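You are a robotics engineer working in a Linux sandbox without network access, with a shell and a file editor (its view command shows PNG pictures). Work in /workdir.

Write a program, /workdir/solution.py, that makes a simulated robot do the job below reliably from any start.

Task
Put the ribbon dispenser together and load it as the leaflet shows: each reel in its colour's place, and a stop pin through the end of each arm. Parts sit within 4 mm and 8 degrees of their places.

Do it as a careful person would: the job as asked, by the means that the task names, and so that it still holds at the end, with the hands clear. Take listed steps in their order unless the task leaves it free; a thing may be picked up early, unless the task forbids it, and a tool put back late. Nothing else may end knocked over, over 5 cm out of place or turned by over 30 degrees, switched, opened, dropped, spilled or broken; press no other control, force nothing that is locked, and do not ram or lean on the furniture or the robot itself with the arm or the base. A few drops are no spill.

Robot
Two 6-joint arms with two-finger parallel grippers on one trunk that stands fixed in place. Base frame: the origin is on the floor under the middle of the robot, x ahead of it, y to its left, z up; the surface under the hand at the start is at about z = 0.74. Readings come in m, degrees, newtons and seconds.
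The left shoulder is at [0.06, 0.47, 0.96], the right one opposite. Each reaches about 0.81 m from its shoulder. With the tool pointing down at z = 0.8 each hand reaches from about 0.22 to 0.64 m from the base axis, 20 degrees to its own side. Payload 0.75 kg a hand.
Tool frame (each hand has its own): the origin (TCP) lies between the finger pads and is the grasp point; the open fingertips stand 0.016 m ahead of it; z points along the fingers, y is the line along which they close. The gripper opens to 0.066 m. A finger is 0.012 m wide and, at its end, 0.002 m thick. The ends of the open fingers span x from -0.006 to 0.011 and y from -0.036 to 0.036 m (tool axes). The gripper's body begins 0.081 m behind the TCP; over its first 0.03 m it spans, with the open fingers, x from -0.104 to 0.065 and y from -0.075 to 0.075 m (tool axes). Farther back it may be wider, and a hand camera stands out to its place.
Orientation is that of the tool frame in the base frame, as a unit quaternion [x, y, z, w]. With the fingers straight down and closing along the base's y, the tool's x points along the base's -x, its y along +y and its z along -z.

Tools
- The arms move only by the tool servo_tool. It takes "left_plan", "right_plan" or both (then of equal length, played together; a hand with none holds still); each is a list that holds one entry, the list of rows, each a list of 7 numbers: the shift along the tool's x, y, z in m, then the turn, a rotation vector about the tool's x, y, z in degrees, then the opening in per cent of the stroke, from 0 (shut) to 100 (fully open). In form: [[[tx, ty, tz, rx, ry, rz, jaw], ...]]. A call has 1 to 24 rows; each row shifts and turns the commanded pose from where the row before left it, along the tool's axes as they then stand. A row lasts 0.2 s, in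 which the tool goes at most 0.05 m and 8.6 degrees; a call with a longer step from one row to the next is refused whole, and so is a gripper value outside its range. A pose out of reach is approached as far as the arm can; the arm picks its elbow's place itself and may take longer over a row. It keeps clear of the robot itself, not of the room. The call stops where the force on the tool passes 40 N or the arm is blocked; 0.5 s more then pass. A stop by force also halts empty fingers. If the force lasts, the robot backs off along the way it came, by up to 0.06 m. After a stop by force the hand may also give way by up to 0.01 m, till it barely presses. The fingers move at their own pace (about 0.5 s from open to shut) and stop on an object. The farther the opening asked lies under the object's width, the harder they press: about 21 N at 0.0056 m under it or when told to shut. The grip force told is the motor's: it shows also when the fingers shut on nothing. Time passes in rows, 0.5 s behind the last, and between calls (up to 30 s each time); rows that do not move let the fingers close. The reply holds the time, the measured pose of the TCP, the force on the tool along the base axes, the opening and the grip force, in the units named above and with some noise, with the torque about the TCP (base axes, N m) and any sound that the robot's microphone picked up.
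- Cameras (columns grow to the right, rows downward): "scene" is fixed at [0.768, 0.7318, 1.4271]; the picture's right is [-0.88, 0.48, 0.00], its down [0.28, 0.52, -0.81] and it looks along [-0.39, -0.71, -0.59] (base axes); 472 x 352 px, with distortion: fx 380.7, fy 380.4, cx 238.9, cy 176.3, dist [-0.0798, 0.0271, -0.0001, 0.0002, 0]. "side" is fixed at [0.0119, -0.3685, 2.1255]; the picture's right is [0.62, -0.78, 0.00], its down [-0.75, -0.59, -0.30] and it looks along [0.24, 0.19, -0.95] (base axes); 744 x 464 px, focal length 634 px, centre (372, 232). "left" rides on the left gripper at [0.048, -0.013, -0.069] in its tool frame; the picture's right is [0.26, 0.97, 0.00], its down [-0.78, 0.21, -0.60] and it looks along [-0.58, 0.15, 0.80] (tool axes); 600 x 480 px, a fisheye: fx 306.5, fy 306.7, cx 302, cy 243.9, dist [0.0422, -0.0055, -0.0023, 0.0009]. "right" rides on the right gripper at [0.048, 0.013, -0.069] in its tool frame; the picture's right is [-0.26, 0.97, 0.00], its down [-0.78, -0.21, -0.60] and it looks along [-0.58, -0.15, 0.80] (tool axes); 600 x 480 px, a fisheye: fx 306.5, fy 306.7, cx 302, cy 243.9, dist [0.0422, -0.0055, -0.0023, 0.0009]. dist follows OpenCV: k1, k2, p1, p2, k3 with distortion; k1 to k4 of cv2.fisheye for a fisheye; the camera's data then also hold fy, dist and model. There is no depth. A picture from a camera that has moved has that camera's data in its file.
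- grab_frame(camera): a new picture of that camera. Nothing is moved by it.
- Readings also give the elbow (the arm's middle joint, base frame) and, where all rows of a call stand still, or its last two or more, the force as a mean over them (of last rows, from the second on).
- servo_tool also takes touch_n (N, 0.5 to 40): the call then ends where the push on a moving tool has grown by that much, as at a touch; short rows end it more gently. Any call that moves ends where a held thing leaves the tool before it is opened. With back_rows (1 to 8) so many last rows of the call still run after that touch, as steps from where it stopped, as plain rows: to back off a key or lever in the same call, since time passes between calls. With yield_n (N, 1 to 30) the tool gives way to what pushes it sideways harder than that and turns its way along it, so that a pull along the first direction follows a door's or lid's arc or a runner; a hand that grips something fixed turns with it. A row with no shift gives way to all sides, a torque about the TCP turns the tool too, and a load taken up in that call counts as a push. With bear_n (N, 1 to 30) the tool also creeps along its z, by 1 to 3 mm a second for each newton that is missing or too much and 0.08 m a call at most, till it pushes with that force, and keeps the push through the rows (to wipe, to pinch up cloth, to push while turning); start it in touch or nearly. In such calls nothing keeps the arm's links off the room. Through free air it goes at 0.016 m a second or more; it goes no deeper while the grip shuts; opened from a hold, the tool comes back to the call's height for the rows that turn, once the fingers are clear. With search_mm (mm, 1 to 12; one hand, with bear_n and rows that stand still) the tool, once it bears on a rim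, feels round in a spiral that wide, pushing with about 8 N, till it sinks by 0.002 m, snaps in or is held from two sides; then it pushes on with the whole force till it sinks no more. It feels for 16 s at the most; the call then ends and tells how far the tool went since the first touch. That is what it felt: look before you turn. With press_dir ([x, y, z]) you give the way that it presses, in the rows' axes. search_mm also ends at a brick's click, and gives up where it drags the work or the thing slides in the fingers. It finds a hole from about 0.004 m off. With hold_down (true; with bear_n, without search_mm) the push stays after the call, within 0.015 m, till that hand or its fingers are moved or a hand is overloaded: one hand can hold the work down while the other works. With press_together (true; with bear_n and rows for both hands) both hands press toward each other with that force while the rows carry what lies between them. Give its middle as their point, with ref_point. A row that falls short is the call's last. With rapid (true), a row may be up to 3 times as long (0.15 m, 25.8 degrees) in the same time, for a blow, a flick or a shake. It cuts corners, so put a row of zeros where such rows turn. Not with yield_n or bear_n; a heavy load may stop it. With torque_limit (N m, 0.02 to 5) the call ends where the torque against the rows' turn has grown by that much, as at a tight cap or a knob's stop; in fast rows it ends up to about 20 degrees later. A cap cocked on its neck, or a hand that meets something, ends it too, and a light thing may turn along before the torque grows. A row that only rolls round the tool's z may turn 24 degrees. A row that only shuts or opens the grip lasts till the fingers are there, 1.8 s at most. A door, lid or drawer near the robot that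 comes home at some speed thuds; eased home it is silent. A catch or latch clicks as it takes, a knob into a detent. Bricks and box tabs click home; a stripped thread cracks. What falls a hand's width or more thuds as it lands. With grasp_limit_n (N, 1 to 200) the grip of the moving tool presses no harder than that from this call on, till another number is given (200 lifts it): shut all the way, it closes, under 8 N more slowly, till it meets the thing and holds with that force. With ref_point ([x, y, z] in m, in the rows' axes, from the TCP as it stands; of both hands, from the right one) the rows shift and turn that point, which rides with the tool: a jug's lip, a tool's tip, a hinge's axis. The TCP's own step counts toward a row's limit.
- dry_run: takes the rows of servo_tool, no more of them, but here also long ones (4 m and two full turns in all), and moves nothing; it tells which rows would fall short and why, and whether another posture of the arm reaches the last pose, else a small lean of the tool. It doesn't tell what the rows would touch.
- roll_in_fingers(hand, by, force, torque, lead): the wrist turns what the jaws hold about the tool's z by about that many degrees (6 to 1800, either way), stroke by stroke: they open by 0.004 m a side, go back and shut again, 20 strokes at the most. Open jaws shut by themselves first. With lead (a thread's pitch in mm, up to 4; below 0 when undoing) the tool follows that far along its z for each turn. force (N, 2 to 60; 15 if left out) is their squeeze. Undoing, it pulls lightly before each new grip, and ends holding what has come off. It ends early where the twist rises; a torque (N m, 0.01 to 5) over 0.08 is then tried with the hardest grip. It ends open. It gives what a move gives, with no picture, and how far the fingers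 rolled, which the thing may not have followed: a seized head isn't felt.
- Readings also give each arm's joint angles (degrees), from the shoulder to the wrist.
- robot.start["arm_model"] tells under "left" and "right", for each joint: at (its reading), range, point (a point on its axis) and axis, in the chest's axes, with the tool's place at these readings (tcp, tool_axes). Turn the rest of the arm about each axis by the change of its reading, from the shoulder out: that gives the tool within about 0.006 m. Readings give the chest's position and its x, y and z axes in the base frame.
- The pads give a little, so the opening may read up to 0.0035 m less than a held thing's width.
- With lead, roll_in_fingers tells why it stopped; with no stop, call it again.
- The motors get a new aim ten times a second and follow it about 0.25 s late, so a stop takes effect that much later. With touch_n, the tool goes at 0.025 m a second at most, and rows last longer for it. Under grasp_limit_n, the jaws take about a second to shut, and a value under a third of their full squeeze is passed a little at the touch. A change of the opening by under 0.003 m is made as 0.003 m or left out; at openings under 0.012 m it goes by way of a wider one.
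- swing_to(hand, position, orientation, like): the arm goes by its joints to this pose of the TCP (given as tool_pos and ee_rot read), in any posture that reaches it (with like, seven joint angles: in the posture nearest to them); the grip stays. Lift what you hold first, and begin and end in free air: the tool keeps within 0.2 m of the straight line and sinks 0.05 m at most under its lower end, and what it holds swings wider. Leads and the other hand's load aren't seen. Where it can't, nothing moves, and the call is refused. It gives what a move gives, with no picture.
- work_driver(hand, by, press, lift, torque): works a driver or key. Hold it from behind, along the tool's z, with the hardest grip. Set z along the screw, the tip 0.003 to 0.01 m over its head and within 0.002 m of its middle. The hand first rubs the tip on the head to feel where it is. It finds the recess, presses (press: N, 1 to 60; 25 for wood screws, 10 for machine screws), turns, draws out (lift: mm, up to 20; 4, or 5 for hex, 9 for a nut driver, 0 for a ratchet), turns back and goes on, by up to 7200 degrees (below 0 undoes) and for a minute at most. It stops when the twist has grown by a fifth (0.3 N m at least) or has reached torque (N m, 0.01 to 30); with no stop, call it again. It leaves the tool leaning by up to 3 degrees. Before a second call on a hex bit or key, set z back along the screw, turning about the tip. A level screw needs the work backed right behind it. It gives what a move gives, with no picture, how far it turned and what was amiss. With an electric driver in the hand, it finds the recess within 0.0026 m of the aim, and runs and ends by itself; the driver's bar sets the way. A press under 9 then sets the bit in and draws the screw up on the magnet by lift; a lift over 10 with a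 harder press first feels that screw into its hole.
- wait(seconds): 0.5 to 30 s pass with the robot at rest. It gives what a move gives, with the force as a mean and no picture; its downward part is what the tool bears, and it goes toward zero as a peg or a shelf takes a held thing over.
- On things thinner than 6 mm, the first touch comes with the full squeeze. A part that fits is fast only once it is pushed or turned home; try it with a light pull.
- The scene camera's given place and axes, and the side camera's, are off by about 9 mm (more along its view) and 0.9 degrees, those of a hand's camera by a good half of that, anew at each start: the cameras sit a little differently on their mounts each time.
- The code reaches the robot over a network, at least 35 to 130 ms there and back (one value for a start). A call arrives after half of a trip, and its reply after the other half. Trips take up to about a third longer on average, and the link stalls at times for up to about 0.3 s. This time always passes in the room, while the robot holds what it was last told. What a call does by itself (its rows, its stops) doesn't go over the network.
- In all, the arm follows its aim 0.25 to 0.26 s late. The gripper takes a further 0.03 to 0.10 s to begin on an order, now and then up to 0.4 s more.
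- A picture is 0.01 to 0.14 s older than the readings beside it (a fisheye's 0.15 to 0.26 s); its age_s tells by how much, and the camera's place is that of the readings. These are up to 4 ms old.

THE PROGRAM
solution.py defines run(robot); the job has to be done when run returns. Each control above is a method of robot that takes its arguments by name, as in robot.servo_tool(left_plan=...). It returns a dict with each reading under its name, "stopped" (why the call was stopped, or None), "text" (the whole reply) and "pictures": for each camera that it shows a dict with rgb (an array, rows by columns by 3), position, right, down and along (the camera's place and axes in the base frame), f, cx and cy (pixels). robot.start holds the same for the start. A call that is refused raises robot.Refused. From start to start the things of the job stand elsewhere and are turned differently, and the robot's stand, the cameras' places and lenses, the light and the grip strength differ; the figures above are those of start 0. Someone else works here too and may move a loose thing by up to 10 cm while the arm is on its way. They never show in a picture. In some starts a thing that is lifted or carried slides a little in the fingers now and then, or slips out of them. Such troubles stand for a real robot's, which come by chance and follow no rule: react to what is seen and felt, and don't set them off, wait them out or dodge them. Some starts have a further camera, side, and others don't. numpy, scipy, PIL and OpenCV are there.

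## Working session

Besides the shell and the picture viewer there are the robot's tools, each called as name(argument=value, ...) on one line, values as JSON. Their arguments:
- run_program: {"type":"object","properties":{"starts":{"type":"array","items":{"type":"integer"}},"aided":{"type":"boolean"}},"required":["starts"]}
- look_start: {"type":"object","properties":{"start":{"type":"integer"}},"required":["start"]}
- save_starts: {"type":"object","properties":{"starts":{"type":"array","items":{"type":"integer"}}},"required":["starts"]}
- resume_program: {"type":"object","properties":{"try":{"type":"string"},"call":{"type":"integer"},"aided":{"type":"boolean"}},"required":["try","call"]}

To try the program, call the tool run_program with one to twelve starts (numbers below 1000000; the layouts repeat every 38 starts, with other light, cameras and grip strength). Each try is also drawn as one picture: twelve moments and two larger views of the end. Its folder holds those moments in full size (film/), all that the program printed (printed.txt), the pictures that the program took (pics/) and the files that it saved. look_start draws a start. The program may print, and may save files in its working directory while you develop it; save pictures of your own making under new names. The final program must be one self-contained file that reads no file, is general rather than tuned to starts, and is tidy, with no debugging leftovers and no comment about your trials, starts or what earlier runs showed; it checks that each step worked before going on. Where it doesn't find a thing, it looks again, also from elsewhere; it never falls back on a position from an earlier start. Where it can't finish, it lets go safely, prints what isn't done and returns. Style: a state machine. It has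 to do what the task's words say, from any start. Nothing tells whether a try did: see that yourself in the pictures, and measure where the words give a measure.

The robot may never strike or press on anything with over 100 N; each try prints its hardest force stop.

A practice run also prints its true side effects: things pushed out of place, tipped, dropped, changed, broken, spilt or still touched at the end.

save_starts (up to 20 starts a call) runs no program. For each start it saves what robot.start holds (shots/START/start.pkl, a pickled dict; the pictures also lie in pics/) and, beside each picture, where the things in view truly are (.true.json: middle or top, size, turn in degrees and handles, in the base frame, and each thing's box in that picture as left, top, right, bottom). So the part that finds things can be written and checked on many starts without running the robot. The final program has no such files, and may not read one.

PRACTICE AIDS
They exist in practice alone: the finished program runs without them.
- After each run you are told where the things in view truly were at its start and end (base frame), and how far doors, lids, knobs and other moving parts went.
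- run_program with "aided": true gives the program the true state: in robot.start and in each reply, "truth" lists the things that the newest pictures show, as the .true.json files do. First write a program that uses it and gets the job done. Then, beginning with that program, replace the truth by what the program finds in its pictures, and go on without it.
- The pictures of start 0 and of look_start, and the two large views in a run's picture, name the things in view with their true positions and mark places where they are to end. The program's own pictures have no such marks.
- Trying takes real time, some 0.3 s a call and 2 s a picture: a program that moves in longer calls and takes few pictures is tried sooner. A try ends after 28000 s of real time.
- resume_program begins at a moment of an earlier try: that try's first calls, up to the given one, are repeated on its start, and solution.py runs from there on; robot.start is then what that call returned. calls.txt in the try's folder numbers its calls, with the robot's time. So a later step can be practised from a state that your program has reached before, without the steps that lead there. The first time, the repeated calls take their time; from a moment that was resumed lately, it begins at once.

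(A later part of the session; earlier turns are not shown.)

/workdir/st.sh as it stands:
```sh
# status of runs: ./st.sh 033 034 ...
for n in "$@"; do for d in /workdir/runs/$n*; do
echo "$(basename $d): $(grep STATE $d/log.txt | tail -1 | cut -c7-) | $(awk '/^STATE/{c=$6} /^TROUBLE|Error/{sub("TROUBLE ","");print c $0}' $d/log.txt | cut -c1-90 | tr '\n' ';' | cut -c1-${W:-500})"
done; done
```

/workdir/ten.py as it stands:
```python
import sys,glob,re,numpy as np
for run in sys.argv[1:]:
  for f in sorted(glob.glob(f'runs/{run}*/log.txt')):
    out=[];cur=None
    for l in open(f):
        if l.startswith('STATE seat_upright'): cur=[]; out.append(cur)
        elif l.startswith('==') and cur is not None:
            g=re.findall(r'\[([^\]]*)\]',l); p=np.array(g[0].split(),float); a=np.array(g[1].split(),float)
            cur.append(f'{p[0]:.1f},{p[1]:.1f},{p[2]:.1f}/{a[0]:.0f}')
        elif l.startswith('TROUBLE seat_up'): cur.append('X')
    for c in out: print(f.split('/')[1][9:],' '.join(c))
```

View /workdir/v/a.png

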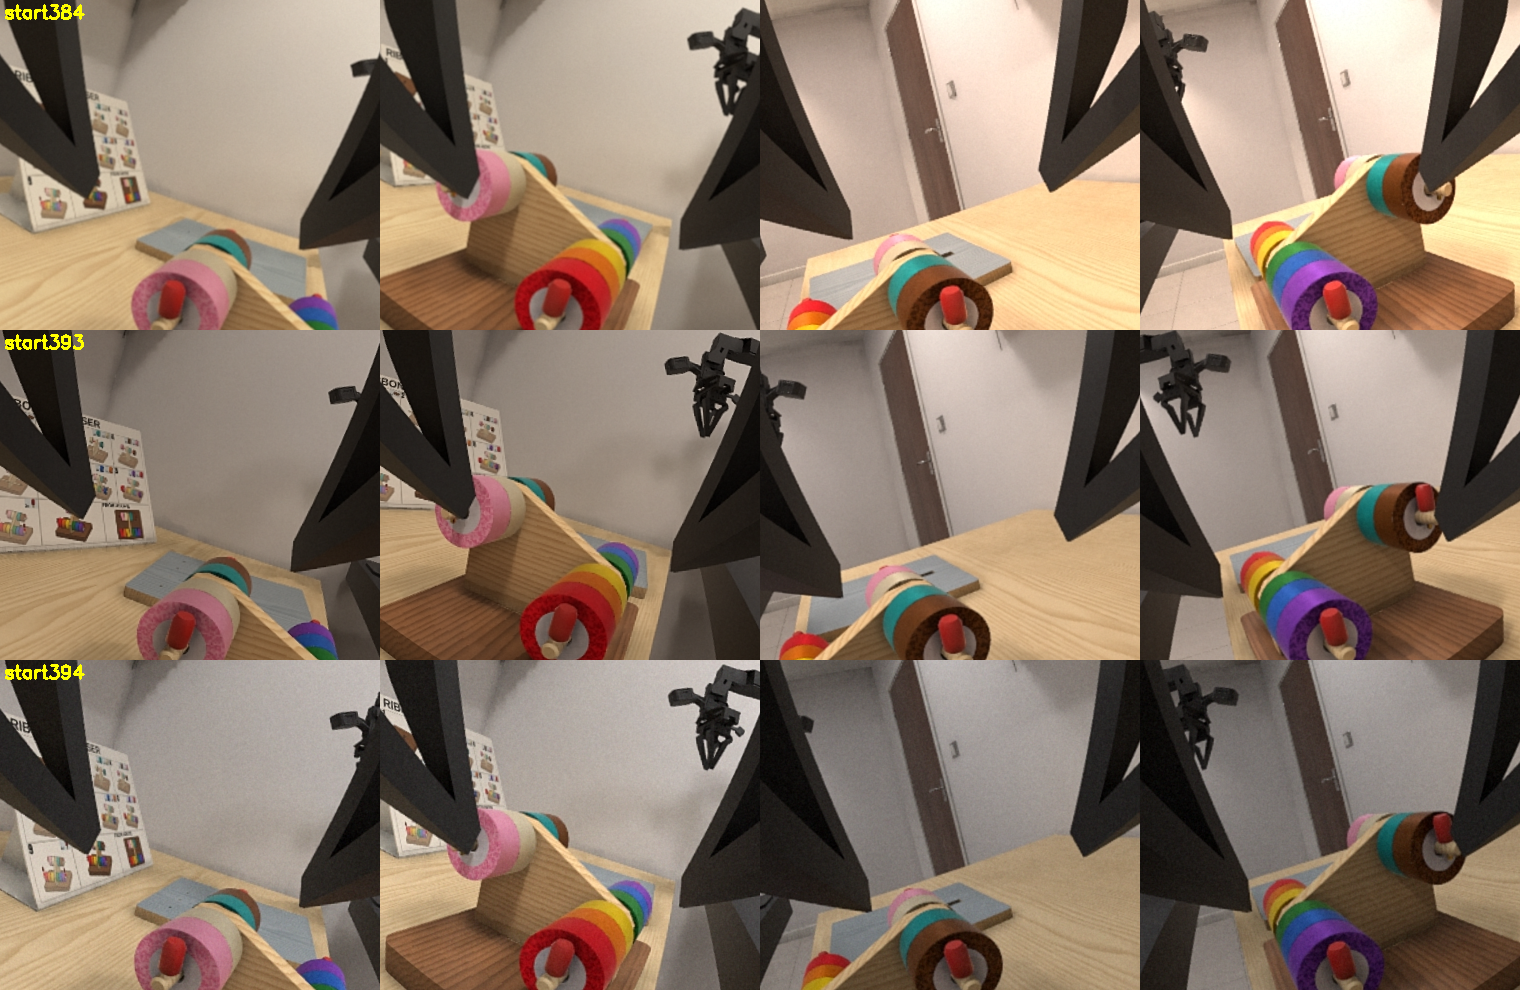

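run_program(starts=[401,403,404,405,406,407,408,411,412,413,414,415])

```text
start 401: the program ran to its end; ended at 1329 s after 848 calls; force stops 0; side effects: none; picture: runs/061_start401/film.png
truly, at the start (base frame, m): dispenser foot middle [0.455, -0.104, 0.754], turned -83.0 degrees; dispenser upright middle [0.485, 0.247, 0.81], turned -89.0 degrees; ribbon reel middle [0.373, 0.331, 0.77], turned -89.0 degrees; ribbon reel middle [0.296, -0.455, 0.77], turned -93.0 degrees; ribbon reel middle [0.337, 0.242, 0.77], turned -126.0 degrees; ribbon reel middle [0.38, -0.459, 0.77], turned -93.0 degrees; ribbon reel middle [0.292, 0.157, 0.77], turned -89.0 degrees; ribbon reel middle [0.304, -0.283, 0.77], turned -93.0 degrees; ribbon reel middle [0.289, 0.329, 0.77], turned -89.0 degrees; ribbon reel middle [0.376, 0.159, 0.77], turned -89.0 degrees; ribbon reel middle [0.3, -0.369, 0.77], turned -93.0 degrees; ribbon reel middle [0.388, -0.287, 0.77], turned -93.0 degrees; stop pin middle [0.527, -0.305, 0.761], turned -93.0 degrees; stop pin middle [0.524, -0.355, 0.761], turned -93.0 degrees; stop pin middle [0.522, -0.405, 0.761], turned -93.0 degrees; stop pin middle [0.519, -0.455, 0.761], turned -93.0 degrees
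truly, at the end (base frame, m): dispenser foot middle [0.354, -0.012, 0.754], turned -89.0 degrees; dispenser upright middle [0.354, -0.012, 0.814], turned -89.0 degrees; ribbon reel middle [0.303, 0.008, 0.81], turned -179.0 degrees; ribbon reel middle [0.303, 0.033, 0.81], turned 1.0 degrees; ribbon reel middle [0.302, 0.058, 0.81], turned -179.0 degrees; ribbon reel middle [0.305, -0.035, 0.81], turned 1.0 degrees; ribbon reel middle [0.305, -0.061, 0.81], turned 1.0 degrees; ribbon reel middle [0.306, -0.086, 0.81], turned 2.0 degrees; ribbon reel middle [0.404, 0.01, 0.855], turned -179.0 degrees; ribbon reel middle [0.403, 0.035, 0.855], turned -179.0 degrees; ribbon reel middle [0.405, -0.033, 0.855], turned 2.0 degrees; ribbon reel middle [0.405, -0.059, 0.855], turned 1.0 degrees; stop pin middle [0.403, 0.056, 0.864], turned 19.0 degrees; stop pin middle [0.406, -0.079, 0.864], turned 29.0 degrees; stop pin middle [0.302, 0.08, 0.819], turned -49.0 degrees; stop pin middle [0.306, -0.107, 0.819], turned 39.0 degrees
undone: []

start 403: the program ran to its end; ended at 1286 s after 843 calls; force stops 0; side effects: none; picture: runs/061_start403/film.png
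truly, at the start (base frame, m): dispenser foot middle [0.447, 0.054, 0.754], turned 79.0 degrees; dispenser upright middle [0.501, 0.354, 0.81], turned -89.0 degrees; ribbon reel middle [0.389, 0.438, 0.77], turned -89.0 degrees; ribbon reel middle [0.293, -0.361, 0.77], turned -90.0 degrees; ribbon reel middle [0.349, 0.362, 0.77], turned 89.0 degrees; ribbon reel middle [0.377, -0.361, 0.771], turned -90.0 degrees; ribbon reel middle [0.309, 0.264, 0.77], turned -89.0 degrees; ribbon reel middle [0.292, -0.189, 0.77], turned -90.0 degrees; ribbon reel middle [0.305, 0.436, 0.77], turned -89.0 degrees; ribbon reel middle [0.393, 0.266, 0.77], turned -89.0 degrees; ribbon reel middle [0.334, -0.281, 0.77], turned 178.0 degrees; ribbon reel middle [0.376, -0.189, 0.77], turned -90.0 degrees; stop pin middle [0.515, -0.2, 0.761], turned -90.0 degrees; stop pin middle [0.515, -0.25, 0.761], turned -90.0 degrees; stop pin middle [0.515, -0.3, 0.761], turned -90.0 degrees; stop pin middle [0.516, -0.35, 0.761], turned -90.0 degrees
truly, at the end (base frame, m): dispenser foot middle [0.355, 0.002, 0.754], turned 88.0 degrees; dispenser upright middle [0.356, 0.002, 0.814], turned -92.0 degrees; ribbon reel middle [0.307, 0.025, 0.81], turned 178.0 degrees; ribbon reel middle [0.307, 0.05, 0.81], turned 178.0 degrees; ribbon reel middle [0.309, 0.075, 0.81], turned -2.0 degrees; ribbon reel middle [0.305, -0.018, 0.81], turned -2.0 degrees; ribbon reel middle [0.304, -0.043, 0.81], turned 178.0 degrees; ribbon reel middle [0.303, -0.068, 0.81], turned -2.0 degrees; ribbon reel middle [0.407, 0.021, 0.855], turned 178.0 degrees; ribbon reel middle [0.408, 0.047, 0.855], turned 178.0 degrees; ribbon reel middle [0.405, -0.022, 0.855], turned 178.0 degrees; ribbon reel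 middle [0.404, -0.047, 0.855], turned -2.0 degrees; stop pin middle [0.302, -0.09, 0.819], turned -3.0 degrees; stop pin middle [0.309, 0.097, 0.819], turned -73.0 degrees; stop pin middle [0.403, -0.068, 0.864], turned -63.0 degrees; stop pin middle [0.408, 0.067, 0.864], turned -62.0 degrees
In the state place_foot: the foot does not show where it should be.
In the state thread_reel: the upright does not show where it should be.
undone: []

start 404: the program ran to its end; ended at 1252 s after 844 calls; force stops 0; side effects: none; picture: runs/061_start404/film.png
truly, at the start (base frame, m): dispenser foot middle [0.443, -0.006, 0.754], turned -51.0 degrees; dispenser upright middle [0.502, 0.314, 0.81], turned -87.0 degrees; ribbon reel middle [0.387, 0.393, 0.77], turned -87.0 degrees; ribbon reel middle [0.297, -0.413, 0.77], turned -91.0 degrees; ribbon reel middle [0.308, 0.302, 0.77], turned -87.0 degrees; ribbon reel middle [0.381, -0.414, 0.77], turned -91.0 degrees; ribbon reel middle [0.313, 0.216, 0.77], turned -87.0 degrees; ribbon reel middle [0.301, -0.241, 0.77], turned -91.0 degrees; ribbon reel middle [0.303, 0.388, 0.77], turned -87.0 degrees; ribbon reel middle [0.397, 0.221, 0.77], turned -87.0 degrees; ribbon reel middle [0.405, -0.338, 0.77], turned -168.0 degrees; ribbon reel middle [0.385, -0.242, 0.77], turned -91.0 degrees; stop pin middle [0.524, -0.256, 0.761], turned -91.0 degrees; stop pin middle [0.523, -0.306, 0.761], turned -91.0 degrees; stop pin middle [0.522, -0.356, 0.761], turned -91.0 degrees; stop pin middle [0.521, -0.406, 0.761], turned -91.0 degrees
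truly, at the end (base frame, m): dispenser foot middle [0.362, 0.0, 0.754], turned -87.0 degrees; dispenser upright middle [0.362, 0.0, 0.814], turned -87.0 degrees; ribbon reel middle [0.311, 0.019, 0.81], turned -177.0 degrees; ribbon reel middle [0.31, 0.044, 0.81], turned 3.0 degrees; ribbon reel middle [0.308, 0.069, 0.81], turned -177.0 degrees; ribbon reel middle [0.313, -0.024, 0.81], turned 3.0 degrees; ribbon reel middle [0.314, -0.05, 0.81], turned 4.0 degrees; ribbon reel middle [0.315, -0.075, 0.81], turned 4.0 degrees; ribbon reel middle [0.411, 0.024, 0.855], turned -177.0 degrees; ribbon reel middle [0.409, 0.049, 0.855], turned -177.0 degrees; ribbon reel middle [0.413, -0.019, 0.855], turned -177.0 degrees; ribbon reel middle [0.414, -0.044, 0.855], turned 3.0 degrees; stop pin middle [0.408, 0.07, 0.864], turned -55.0 degrees; stop pin middle [0.415, -0.065, 0.864], turned -57.0 degrees; stop pin middle [0.317, -0.096, 0.819], turned -46.0 degrees; stop pin middle [0.307, 0.09, 0.819], turned -46.0 degrees
undone: []

start 405: the program ran to its end; ended at 1274 s after 866 calls; force stops 0; side effects: none; picture: runs/061_start405/film.png
truly, at the start (base frame, m): dispenser foot middle [0.442, 0.043, 0.754], turned 169.0 degrees; dispenser upright middle [0.501, 0.346, 0.81], turned -91.0 degrees; ribbon reel middle [0.394, 0.435, 0.77], turned -91.0 degrees; ribbon reel middle [0.296, -0.372, 0.77], turned -90.0 degrees; ribbon reel middle [0.294, 0.357, 0.77], turned 157.0 degrees; ribbon reel middle [0.38, -0.372, 0.77], turned -90.0 degrees; ribbon reel middle [0.305, 0.265, 0.77], turned -91.0 degrees; ribbon reel middle [0.296, -0.2, 0.77], turned -90.0 degrees; ribbon reel middle [0.31, 0.437, 0.77], turned -91.0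 degrees; ribbon reel middle [0.389, 0.263, 0.77], turned -91.0 degrees; ribbon reel middle [0.355, -0.294, 0.77], turned 126.0 degrees; ribbon reel middle [0.38, -0.2, 0.77], turned -90.0 degrees; stop pin middle [0.519, -0.21, 0.761], turned -90.0 degrees; stop pin middle [0.519, -0.26, 0.761], turned -90.0 degrees; stop pin middle [0.519, -0.31, 0.761], turned -90.0 degrees; stop pin middle [0.519, -0.36, 0.761], turned -90.0 degrees
truly, at the end (base frame, m): dispenser foot middle [0.342, 0.0, 0.754], turned 91.0 degrees; dispenser upright middle [0.342, 0.0, 0.814], turned -89.0 degrees; ribbon reel middle [0.292, 0.021, 0.81], turned -179.0 degrees; ribbon reel middle [0.291, 0.047, 0.81], turned 1.0 degrees; ribbon reel middle [0.291, 0.072, 0.81], turned 1.0 degrees; ribbon reel middle [0.292, -0.022, 0.81], turned 1.0 degrees; ribbon reel middle [0.292, -0.047, 0.81], turned 1.0 degrees; ribbon reel middle [0.292, -0.072, 0.81], turned 1.0 degrees; ribbon reel middle [0.392, 0.022, 0.855], turned -179.0 degrees; ribbon reel middle [0.391, 0.047, 0.855], turned -179.0 degrees; ribbon reel middle [0.392, -0.021, 0.855], turned -179.0 degrees; ribbon reel middle [0.392, -0.046, 0.855], turned 1.0 degrees; stop pin middle [0.293, -0.094, 0.819], turned -60.0 degrees; stop pin middle [0.291, 0.093, 0.819], turned -59.0 degrees; stop pin middle [0.393, -0.067, 0.864], turned -48.0 degrees; reel board middle [0.425, 0.348, 0.749], turned -91.0 degrees
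undone: []

start 406: the program ran to its end; ended at 1191 s after 769 calls; force stops 0; side effects: none; picture: runs/061_start406/film.png
truly, at the start (base frame, m): dispenser foot middle [0.451, -0.062, 0.754], turned 87.0 degrees; dispenser upright middle [0.508, 0.246, 0.81], turned -83.0 degrees; ribbon reel middle [0.389, 0.319, 0.77], turned -83.0 degrees; ribbon reel middle [0.294, -0.428, 0.77], turned -98.0 degrees; ribbon reel middle [0.341, 0.226, 0.77], turned 61.0 degrees; ribbon reel middle [0.377, -0.44, 0.77], turned -98.0 degrees; ribbon reel middle [0.325, 0.139, 0.77], turned -83.0 degrees; ribbon reel middle [0.318, -0.258, 0.77], turned -98.0 degrees; ribbon reel middle [0.305, 0.309, 0.77], turned -83.0 degrees; ribbon reel middle [0.409, 0.148, 0.77], turned -83.0 degrees; ribbon reel middle [0.306, -0.343, 0.77], turned -98.0 degrees; ribbon reel middle [0.401, -0.269, 0.77], turned -98.0 degrees; stop pin middle [0.537, -0.3, 0.761], turned -98.0 degrees; stop pin middle [0.53, -0.349, 0.761], turned -98.0 degrees; stop pin middle [0.523, -0.399, 0.761], turned -98.0 degrees; stop pin middle [0.516, -0.448, 0.761], turned -98.0 degrees
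truly, at the end (base frame, m): dispenser foot middle [0.379, -0.03, 0.754], turned 87.0 degrees; dispenser upright middle [0.379, -0.03, 0.814], turned -93.0 degrees; ribbon reel middle [0.33, -0.005, 0.81], turned 177.0 degrees; ribbon reel middle [0.332, 0.02, 0.81], turned -3.0 degrees; ribbon reel middle [0.333, 0.045, 0.81], turned -3.0 degrees; ribbon reel middle [0.328, -0.048, 0.81], turned -3.0 degrees; ribbon reel middle [0.326, -0.074, 0.81], turned -3.0 degrees; ribbon reel middle [0.325, -0.099, 0.81], turned -2.0 degrees; ribbon reel middle [0.43, -0.011, 0.855], turned 177.0 degrees; ribbon reel middle [0.432, 0.014, 0.855], turned 177.0 degrees; ribbon reel middle [0.428, -0.054, 0.855], turned -3.0 degrees; ribbon reel middle [0.426, -0.08, 0.855], turned -3.0 degrees; stop pin middle [0.433, 0.035, 0.864], turned -70.0 degrees; stop pin middle [0.425, -0.1, 0.864], turned 18.0 degrees; stop pin middle [0.335, 0.066, 0.819], turned 28.0 degrees; stop pin middle [0.324, -0.12, 0.819], turned -62.0 degrees
undone: []

start 407: the program ran to its end; ended at 1262 s after 810 calls; force stops 0; side effects: none; picture: runs/061_start407/film.png
truly, at the start (base frame, m): dispenser foot middle [0.451, -0.069, 0.754], turned -4.0 degrees; dispenser upright middle [0.489, 0.256, 0.81], turned -92.0 degrees; ribbon reel middle [0.382, 0.346, 0.77], turned -92.0 degrees; ribbon reel middle [0.318, -0.457, 0.77], turned -92.0 degrees; ribbon reel middle [0.295, 0.264, 0.77], turned -92.0 degrees; ribbon reel middle [0.402, -0.46, 0.77], turned -92.0 degrees; ribbon reel middle [0.291, 0.178, 0.77], turned -92.0 degrees; ribbon reel middle [0.323, -0.285, 0.77], turned -92.0 degrees; ribbon reel middle [0.298, 0.35, 0.77], turned -92.0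 degrees; ribbon reel middle [0.375, 0.175, 0.77], turned -92.0 degrees; ribbon reel middle [0.321, -0.371, 0.77], turned -92.0 degrees; ribbon reel middle [0.407, -0.288, 0.77], turned -92.0 degrees; stop pin middle [0.546, -0.303, 0.761], turned -92.0 degrees; stop pin middle [0.544, -0.353, 0.761], turned -92.0 degrees; stop pin middle [0.543, -0.403, 0.761], turned -92.0 degrees; stop pin middle [0.541, -0.453, 0.761], turned -92.0 degrees
truly, at the end (base frame, m): dispenser foot middle [0.343, 0.014, 0.754], turned -87.0 degrees; dispenser upright middle [0.344, 0.014, 0.814], turned -87.0 degrees; ribbon reel middle [0.293, 0.033, 0.81], turned -177.0 degrees; ribbon reel middle [0.292, 0.058, 0.81], turned -177.0 degrees; ribbon reel middle [0.29, 0.084, 0.81], turned -178.0 degrees; ribbon reel middle [0.295, -0.01, 0.81], turned 3.0 degrees; ribbon reel middle [0.296, -0.035, 0.81], turned -178.0 degrees; ribbon reel middle [0.297, -0.06, 0.81], turned 3.0 degrees; ribbon reel middle [0.392, 0.037, 0.855], turned -177.0 degrees; ribbon reel middle [0.391, 0.062, 0.855], turned -177.0 degrees; ribbon reel middle [0.395, -0.006, 0.855], turned 3.0 degrees; ribbon reel middle [0.396, -0.032, 0.855], turned 3.0 degrees; stop pin middle [0.391, 0.083, 0.864], turned 23.0 degrees; stop pin middle [0.297, -0.082, 0.819], turned 20.0 degrees; stop pin middle [0.396, -0.052, 0.864], turned 32.0 degrees; stop pin middle [0.289, 0.105, 0.819], turned 41.0 degrees
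In the state take_reel: the brown does not show where it should be.
undone: []

start 408: the program ran to its end; ended at 1255 s after 815 calls; force stops 0; side effects: none; picture: runs/061_start408/film.png
truly, at the start (base frame, m): dispenser foot middle [0.453, -0.003, 0.754], turned -22.0 degrees; dispenser upright middle [0.494, 0.339, 0.81], turned -90.0 degrees; ribbon reel middle [0.383, 0.425, 0.77], turned -90.0 degrees; ribbon reel middle [0.314, -0.363, 0.77], turned -90.0 degrees; ribbon reel middle [0.274, 0.339, 0.77], turned -158.0 degrees; ribbon reel middle [0.398, -0.362, 0.77], turned -90.0 degrees; ribbon reel middle [0.3, 0.253, 0.77], turned -90.0 degrees; ribbon reel middle [0.313, -0.191, 0.77], turned -90.0 degrees; ribbon reel middle [0.299, 0.425, 0.77], turned -90.0 degrees; ribbon reel middle [0.384, 0.253, 0.77], turned -90.0 degrees; ribbon reel middle [0.384, -0.278, 0.77], turned -67.0 degrees; ribbon reel middle [0.397, -0.19, 0.77], turned -90.0 degrees; stop pin middle [0.536, -0.2, 0.761], turned -90.0 degrees; stop pin middle [0.536, -0.25, 0.761], turned -90.0 degrees; stop pin middle [0.537, -0.3, 0.761], turned -90.0 degrees; stop pin middle [0.537, -0.35, 0.761], turned -90.0 degrees
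truly, at the end (base frame, m): dispenser foot middle [0.356, 0.002, 0.754], turned -85.0 degrees; dispenser upright middle [0.355, 0.001, 0.814], turned -85.0 degrees; ribbon reel middle [0.304, 0.018, 0.81], turned -175.0 degrees; ribbon reel middle [0.302, 0.043, 0.81], turned 5.0 degrees; ribbon reel middle [0.299, 0.068, 0.81], turned -175.0 degrees; ribbon reel middle [0.308, -0.024, 0.81], turned 5.0 degrees; ribbon reel middle [0.31, -0.05, 0.81], turned -174.0 degrees; ribbon reel middle [0.312, -0.075, 0.81], turned 5.0 degrees; ribbon reel middle [0.404, 0.027, 0.855], turned -175.0 degrees; ribbon reel middle [0.401, 0.052, 0.855], turned -175.0 degrees; ribbon reel middle [0.407, -0.016, 0.855], turned 5.0 degrees; ribbon reel middle [0.41, -0.041, 0.855], turned 5.0 degrees; stop pin middle [0.314, -0.096, 0.819], turned 5.0 degrees; stop pin middle [0.399, 0.073, 0.864], turned 25.0 degrees; stop pin middle [0.297, 0.09, 0.819], turned 26.0 degrees; stop pin middle [0.411, -0.062, 0.864], turned -48.0 degrees
undone: []

start 411: the program ran to its end; ended at 1404 s after 948 calls; force stops 0; side effects: none; picture: runs/061_start411/film.png
truly, at the start (base frame, m): dispenser foot middle [0.455, 0.054, 0.754], turned 17.0 degrees; dispenser upright middle [0.494, 0.356, 0.81], turned -96.0 degrees; ribbon reel middle [0.393, 0.452, 0.77], turned -96.0 degrees; ribbon reel middle [0.307, -0.371, 0.77], turned -90.0 degrees; ribbon reel middle [0.346, 0.386, 0.77], turned -91.0 degrees; ribbon reel middle [0.391, -0.371, 0.77], turned -90.0 degrees; ribbon reel middle [0.293, 0.289, 0.77], turned -96.0 degrees; ribbon reel middle [0.307, -0.199, 0.77], turned -90.0 degrees; ribbon reel middle [0.31, 0.46, 0.77], turned -96.0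 degrees; ribbon reel middle [0.376, 0.281, 0.77], turned -96.0 degrees; ribbon reel middle [0.412, -0.285, 0.77], turned -9.0 degrees; ribbon reel middle [0.391, -0.199, 0.77], turned -90.0 degrees; stop pin middle [0.53, -0.21, 0.761], turned -90.0 degrees; stop pin middle [0.53, -0.26, 0.761], turned -90.0 degrees; stop pin middle [0.53, -0.31, 0.761], turned -90.0 degrees; stop pin middle [0.53, -0.36, 0.761], turned -90.0 degrees
truly, at the end (base frame, m): dispenser foot middle [0.337, -0.003, 0.754], turned 85.0 degrees; dispenser upright middle [0.337, -0.003, 0.814], turned -95.0 degrees; ribbon reel middle [0.289, 0.023, 0.81], turned 175.0 degrees; ribbon reel middle [0.291, 0.048, 0.81], turned -5.0 degrees; ribbon reel middle [0.293, 0.073, 0.81], turned 175.0 degrees; ribbon reel middle [0.286, -0.02, 0.81], turned -5.0 degrees; ribbon reel middle [0.284, -0.045, 0.81], turned -5.0 degrees; ribbon reel middle [0.281, -0.07, 0.81], turned -5.0 degrees; ribbon reel middle [0.389, 0.015, 0.855], turned 175.0 degrees; ribbon reel middle [0.391, 0.04, 0.855], turned 175.0 degrees; ribbon reel middle [0.385, -0.028, 0.855], turned 175.0 degrees; ribbon reel middle [0.383, -0.053, 0.855], turned -5.0 degrees; stop pin middle [0.28, -0.092, 0.819], turned -4.0 degrees; stop pin middle [0.392, 0.061, 0.864], turned 6.0 degrees; stop pin middle [0.295, 0.094, 0.819], turned 18.0 degrees; stop pin middle [0.381, -0.074, 0.864], turned 27.0 degrees
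undone: []

start 412: the program ran to its end; ended at 1256 s after 809 calls; force stops 0; side effects: none; picture: runs/061_start412/film.png
truly, at the start (base frame, m): dispenser foot middle [0.459, -0.039, 0.754], turned -111.0 degrees; dispenser upright middle [0.498, 0.312, 0.81], turned -94.0 degrees; ribbon reel middle [0.394, 0.406, 0.77], turned -94.0 degrees; ribbon reel middle [0.319, -0.446, 0.77], turned -82.0 degrees; ribbon reel middle [0.338, 0.318, 0.77], turned 41.0 degrees; ribbon reel middle [0.402, -0.434, 0.77], turned -82.0 degrees; ribbon reel middle [0.298, 0.24, 0.77], turned -94.0 degrees; ribbon reel middle [0.294, -0.276, 0.77], turned -82.0 degrees; ribbon reel middle [0.31, 0.411, 0.77], turned -94.0 degrees; ribbon reel middle [0.382, 0.234, 0.77], turned -94.0 degrees; ribbon reel middle [0.42, -0.356, 0.77], turned -93.0 degrees; ribbon reel middle [0.378, -0.264, 0.77], turned -82.0 degrees; stop pin middle [0.517, -0.255, 0.761], turned -82.0 degrees; stop pin middle [0.524, -0.304, 0.761], turned -82.0 degrees; stop pin middle [0.531, -0.354, 0.761], turned -82.0 degrees; stop pin middle [0.538, -0.403, 0.761], turned -82.0 degrees
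truly, at the end (base frame, m): dispenser foot middle [0.347, 0.002, 0.754], turned -94.0 degrees; dispenser upright middle [0.347, 0.002, 0.814], turned -94.0 degrees; ribbon reel middle [0.298, 0.027, 0.81], turned 176.0 degrees; ribbon reel middle [0.3, 0.052, 0.81], turned -4.0 degrees; ribbon reel middle [0.302, 0.077, 0.81], turned -4.0 degrees; ribbon reel middle [0.295, -0.016, 0.81], turned -4.0 degrees; ribbon reel middle [0.293, -0.041, 0.81], turned -4.0 degrees; ribbon reel middle [0.291, -0.066, 0.81], turned -4.0 degrees; ribbon reel middle [0.398, 0.019, 0.855], turned 175.0 degrees; ribbon reel middle [0.4, 0.044, 0.855], turned 175.0 degrees; ribbon reel middle [0.395, -0.024, 0.855], turned -4.0 degrees; ribbon reel middle [0.393, -0.049, 0.855], turned -4.0 degrees; stop pin middle [0.392, -0.07, 0.864], turned -55.0 degrees; stop pin middle [0.401, 0.065, 0.864], turned -55.0 degrees; stop pin middle [0.29, -0.088, 0.819], turned -45.0 degrees; stop pin middle [0.304, 0.098, 0.819], turned -46.0 degrees
undone: []

start 413: the program ran to its end; ended at 1300 s after 889 calls; force stops 0; side effects: none; picture: runs/061_start413/film.png
truly, at the start (base frame, m): dispenser foot middle [0.45, 0.037, 0.754], turned 134.0 degrees; dispenser upright middle [0.489, 0.341, 0.81], turned -94.0 degrees; ribbon reel middle [0.385, 0.434, 0.77], turned -94.0 degrees; ribbon reel middle [0.318, -0.375, 0.77], turned -87.0 degrees; ribbon reel middle [0.282, 0.354, 0.77], turned 47.0 degrees; ribbon reel middle [0.402, -0.37, 0.77], turned -87.0 degrees; ribbon reel middle [0.29, 0.268, 0.77], turned -94.0 degrees; ribbon reel middle [0.309, -0.203, 0.77], turned -87.0 degrees; ribbon reel middle [0.302, 0.44, 0.77], turned -94.0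 degrees; ribbon reel middle [0.374, 0.263, 0.77], turned -94.0 degrees; ribbon reel middle [0.313, -0.289, 0.77], turned -87.0 degrees; ribbon reel middle [0.392, -0.198, 0.77], turned -87.0 degrees; stop pin middle [0.532, -0.202, 0.761], turned -87.0 degrees; stop pin middle [0.535, -0.251, 0.761], turned -87.0 degrees; stop pin middle [0.537, -0.301, 0.761], turned -87.0 degrees; stop pin middle [0.54, -0.351, 0.761], turned -87.0 degrees
truly, at the end (base frame, m): dispenser foot middle [0.35, 0.003, 0.754], turned 92.0 degrees; dispenser upright middle [0.35, 0.003, 0.814], turned -88.0 degrees; ribbon reel middle [0.299, 0.023, 0.81], turned -178.0 degrees; ribbon reel middle [0.299, 0.048, 0.81], turned 2.0 degrees; ribbon reel middle [0.297, 0.073, 0.81], turned 2.0 degrees; ribbon reel middle [0.301, -0.02, 0.81], turned 2.0 degrees; ribbon reel middle [0.302, -0.045, 0.81], turned -178.0 degrees; ribbon reel middle [0.303, -0.071, 0.81], turned 3.0 degrees; ribbon reel middle [0.399, 0.027, 0.855], turned -178.0 degrees; ribbon reel middle [0.398, 0.052, 0.855], turned -178.0 degrees; ribbon reel middle [0.401, -0.016, 0.855], turned 2.0 degrees; ribbon reel middle [0.402, -0.041, 0.855], turned 2.0 degrees; stop pin middle [0.304, -0.092, 0.819], turned -56.0 degrees; stop pin middle [0.296, 0.095, 0.819], turned -63.0 degrees; stop pin middle [0.403, -0.062, 0.864], turned 26.0 degrees; stop pin middle [0.397, 0.073, 0.864], turned 36.0 degrees
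undone: []

start 414: the program ran to its end; ended at 1109 s after 712 calls; force stops 0; side effects: none; picture: runs/061_start414/film.png
truly, at the start (base frame, m): dispenser foot middle [0.525, -0.01, 0.754], turned -174.0 degrees; dispenser upright middle [0.49, 0.238, 0.81], turned -90.0 degrees; ribbon reel middle [0.38, 0.323, 0.77], turned -90.0 degrees; ribbon reel middle [0.312, -0.473, 0.77], turned -86.0 degrees; ribbon reel middle [0.328, 0.233, 0.77], turned -71.0 degrees; ribbon reel middle [0.396, -0.468, 0.77], turned -86.0 degrees; ribbon reel middle [0.296, 0.151, 0.77], turned -90.0 degrees; ribbon reel middle [0.302, -0.302, 0.77], turned -86.0 degrees; ribbon reel middle [0.296, 0.323, 0.77], turned -90.0 degrees; ribbon reel middle [0.38, 0.151, 0.77], turned -90.0 degrees; ribbon reel middle [0.371, -0.382, 0.77], turned 87.0 degrees; ribbon reel middle [0.386, -0.296, 0.77], turned -86.0 degrees; stop pin middle [0.525, -0.299, 0.761], turned -86.0 degrees; stop pin middle [0.528, -0.349, 0.761], turned -86.0 degrees; stop pin middle [0.531, -0.399, 0.761], turned -86.0 degrees; stop pin middle [0.534, -0.449, 0.761], turned -86.0 degrees
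truly, at the end (base frame, m): dispenser foot middle [0.339, -0.024, 0.754], turned -88.0 degrees; dispenser upright middle [0.339, -0.024, 0.814], turned -88.0 degrees; ribbon reel middle [0.288, -0.004, 0.81], turned -178.0 degrees; ribbon reel middle [0.287, 0.022, 0.81], turned -178.0 degrees; ribbon reel middle [0.287, 0.047, 0.81], turned -178.0 degrees; ribbon reel middle [0.289, -0.047, 0.81], turned 2.0 degrees; ribbon reel middle [0.29, -0.072, 0.81], turned -178.0 degrees; ribbon reel middle [0.291, -0.097, 0.81], turned 2.0 degrees; ribbon reel middle [0.388, 0.0, 0.855], turned -178.0 degrees; ribbon reel middle [0.388, 0.025, 0.855], turned -178.0 degrees; ribbon reel middle [0.39, -0.044, 0.855], turned -178.0 degrees; ribbon reel middle [0.39, -0.069, 0.855], turned 2.0 degrees; stop pin middle [0.386, 0.045, 0.864], turned -60.0 degrees; stop pin middle [0.39, -0.09, 0.864], turned -45.0 degrees; stop pin middle [0.286, 0.068, 0.819], turned -44.0 degrees; stop pin middle [0.292, -0.119, 0.819], turned -42.0 degrees
undone: []

start 415: the program ran to its end; ended at 1276 s after 821 calls; force stops 0; side effects: none; picture: runs/061_start415/film.png
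truly, at the start (base frame, m): dispenser foot middle [0.45, -0.06, 0.754], turned -105.0 degrees; dispenser upright middle [0.508, 0.332, 0.81], turned -85.0 degrees; ribbon reel middle [0.391, 0.407, 0.77], turned -85.0 degrees; ribbon reel middle [0.317, -0.434, 0.77], turned -86.0 degrees; ribbon reel middle [0.315, 0.314, 0.77], turned -85.0 degrees; ribbon reel middle [0.401, -0.429, 0.77], turned -86.0 degrees; ribbon reel middle [0.323, 0.228, 0.77], turned -85.0 degrees; ribbon reel middle [0.305, -0.263, 0.77], turned -86.0 degrees; ribbon reel middle [0.307, 0.4, 0.77], turned -85.0 degrees; ribbon reel middle [0.407, 0.236, 0.77], turned -85.0 degrees; ribbon reel middle [0.409, -0.35, 0.77], turned 124.0 degrees; ribbon reel middle [0.389, -0.257, 0.77], turned -86.0 degrees; stop pin middle [0.528, -0.258, 0.761], turned -86.0 degrees; stop pin middle [0.532, -0.308, 0.761], turned -86.0 degrees; stop pin middle [0.535, -0.358, 0.761], turned -86.0 degrees; stop pin middle [0.539, -0.408, 0.761], turned -86.0 degrees
truly, at the end (base frame, m): dispenser foot middle [0.371, -0.002, 0.754], turned -94.0 degrees; dispenser upright middle [0.371, -0.002, 0.814], turned -94.0 degrees; ribbon reel middle [0.323, 0.023, 0.81], turned 176.0 degrees; ribbon reel middle [0.325, 0.048, 0.81], turned 176.0 degrees; ribbon reel middle [0.326, 0.073, 0.81], turned 176.0 degrees; ribbon reel middle [0.32, -0.02, 0.81], turned -4.0 degrees; ribbon reel middle [0.318, -0.045, 0.81], turned 176.0 degrees; ribbon reel middle [0.316, -0.07, 0.81], turned -4.0 degrees; ribbon reel middle [0.423, 0.016, 0.855], turned 176.0 degrees; ribbon reel middle [0.424, 0.041, 0.855], turned 176.0 degrees; ribbon reel middle [0.419, -0.027, 0.855], turned 176.0 degrees; ribbon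 reel middle [0.418, -0.052, 0.855], turned -4.0 degrees; stop pin middle [0.426, 0.062, 0.864], turned 23.0 degrees; stop pin middle [0.416, -0.073, 0.864], turned 20.0 degrees; stop pin middle [0.328, 0.095, 0.819], turned 30.0 degrees; stop pin middle [0.315, -0.092, 0.819], turned 33.0 degrees
undone: []
```

```bash
cd /workdir && W=400 ./st.sh 061; python3 t40.py 061 | tail -30; python3 ten.py 061 | tail -40 | cut -c1-200
```

```text
061_start401: None 13 at call 848, t=1329.4, cpu=113 | 
061_start403: None 13 at call 843, t=1285.9, cpu=116 | 33,place_foot 0 the foot does not show where it should be;119,thread_reel 0 the upright does not show where it should be;
061_start404: None 13 at call 844, t=1252.3, cpu=110 | 
061_start405: None 13 at call 866, t=1274.0, cpu=111 | 
061_start406: None 13 at call 769, t=1190.6, cpu=101 | 
061_start407: None 13 at call 810, t=1261.6, cpu=132 | 208,take_reel 3 the brown does not show where it should be;
061_start408: None 13 at call 815, t=1254.7, cpu=115 | 
061_start411: None 13 at call 948, t=1404.0, cpu=130 | 
061_start412: None 13 at call 809, t=1256.0, cpu=104 | 
061_start413: None 13 at call 889, t=1300.3, cpu=124 | 
061_start414: None 13 at call 712, t=1109.4, cpu=93 | 
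061_start415: None 13 at call 821, t=1275.8, cpu=109 | 
   061_start404 third [-0.72  0.85  0.42] 2 [-5.26]
   061_start405 first [-0.94  1.78  1.21] 2 [-5.86]
   061_start401 first [-1.23  2.31  0.38] 1 [-5.93]
   061_start412 first [-1.31  1.77  0.39] 1 [-6.07]
   061_start401 third [ 0.16  2.23 -1.09] 5 [-6.12]
   061_start408 first [-0.19  1.16 -0.61] 1 [-6.35]
 tries [ 0 12  5  3  0  3  0  0  0  1]
R 24 mean [-0.14 -0.37  1.57  0.09  0.01  0.  ] sd [0.66 0.12 0.84 0.27 0.62 0.  ] min [-1.62 -0.56 -0.96 -0.42 -1.17 -0.  ] max [ 0.99 -0.2   3.24  0.73  1.29 -0.  ]
 by x:
   061_start411 fourth [-1.62  0.98  0.72] 4 [-6.04, -7.85]
   061_start405 fourth [-1.22 -0.96  1.29] 4 [-7.64, -10.93]
   061_start401 fourth [-1.02  2.66 -0.11] 2 [-6.58, -12.07]
   061_start411 second [-0.93  1.07 -0.02] 1 [-7.93]
   061_start412 second [-0.72  1.57  0.92] 1 [-8.35]
   061_start412 fourth [-0.71  2.2  -0.11] 9 [-7.82]
   061_start404 second [-0.6   0.84 -0.09] 1 [-8.97]
   061_start408 fourth [0.44 0.5  0.08] 1 [-5.56, -10.29]
   061_start413 fourth [0.46 0.81 0.  ] 4 [-6.13, -9.24]
   061_start415 second [ 0.46  1.93 -0.63] 2 [-7.64, -12.91]
   061_start406 second [ 0.97  2.28 -0.77] 1 [-9.72]
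   061_start414 second [ 0.99  2.22 -0.79] 1 [-7.45, -11.86]
 shallowest:
   061_start412 fourth [-0.71  2.2  -0.11] 9 [-7.82]
   061_start411 fourth [-1.62  0.98  0.72] 4 [-6.04, -7.85]
   061_start408 second [-0.31  0.62  0.56] 1 [-7.9]
   061_start411 second [-0.93  1.07 -0.02] 1 [-7.93]
   061_start407 fourth [ 0.13  2.28 -0.08] 4 [-8.03]
   061_start414 fourth [ 0.14  1.89 -1.06] 2 [-8.28]
   061_start412 second [-0.72  1.57  0.92] 1 [-8.35]
 tries [ 0 13  4  1  4  0  0  0  0  2]
401 -0.6,6.6,-3.9/11 -0.3,1.2,-5.8/11 -1.1,1.6,-6.0/3 -1.0,1.6,-5.9/3 -0.9,1.4,-5.2/3 -1.5,1.1,-10.7/0 -1.6,1.5,-20.5/0
403 -0.9,6.2,-4.0/11 -0.7,1.9,-7.0/11 -0.3,0.1,-4.0/0 -0.3,0.2,-12.2/0 -0.4,0.5,-20.0/0
404 -0.3,7.4,-3.2/11 0.5,0.7,-7.3/11 -0.1,-2.5,-5.5/1 0.1,-2.6,-12.3/-0 0.5,-0.6,-19.0/0 0.4,-0.3,-19.1/0 0.3,-0.3,-19.1/0
405 -0.6,7.6,-3.0/11 -0.5,1.3,-6.2/11 -0.8,0.0,-4.1/-0 -0.8,0.1,-11.9/0 -0.6,0.4,-19.9/0
406 -0.6,7.4,-3.3/11 -0.1,0.9,-7.0/11 -0.5,-0.8,-3.5/-0 -0.3,-1.1,-10.5/0 -0.5,-0.4,-19.2/-0 -0.4,-0.2,-19.3/0
407 -0.6,6.1,-3.3/11 -0.2,1.5,-6.1/11 -0.8,1.3,-5.8/3 -0.8,1.2,-5.2/3 -0.9,1.3,-5.0/2 -0.8,1.1,-10.8/0 -0.9,1.2,-20.3/0
408 -1.0,7.2,-3.7/11 -0.6,1.3,-6.8/11 -0.9,0.6,-6.0/2 -0.9,0.6,-6.0/2 -0.8,0.5,-10.9/0 -0.2,0.7,-19.9/0
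411 -1.5,7.0,-3.5/11 -0.9,0.9,-6.2/11 -0.5,-0.2,-3.8/0 -0.3,0.2,-12.0/0 -0.3,-0.1,-19.8/0
412 -0.8,6.5,-3.5/11 -0.6,1.3,-7.2/11 -0.9,0.5,-5.3/1 -1.0,-0.1,-10.3/-0 -0.9,-0.1,-19.8/0
413 -0.5,6.1,-5.0/11 -0.7,2.0,-6.1/12 -1.0,1.3,-5.9/2 -0.8,1.4,-6.0/2 -0.9,1.4,-6.0/2 -1.0,1.0,-12.0/0 -1.4,1.2,-20.3/0
414 0.1,7.2,-2.9/11 0.1,0.7,-6.2/11 -0.2,-1.5,-3.8/0 -0.2,-1.3,-11.9/0 0.1,-0.3,-19.3/0
415 -0.6,7.8,-3.4/11 -0.5,1.4,-5.7/11 0.1,-0.3,-3.4/-0 -0.4,0.2,-11.3/0 -0.9,0.6,-20.3/0
```

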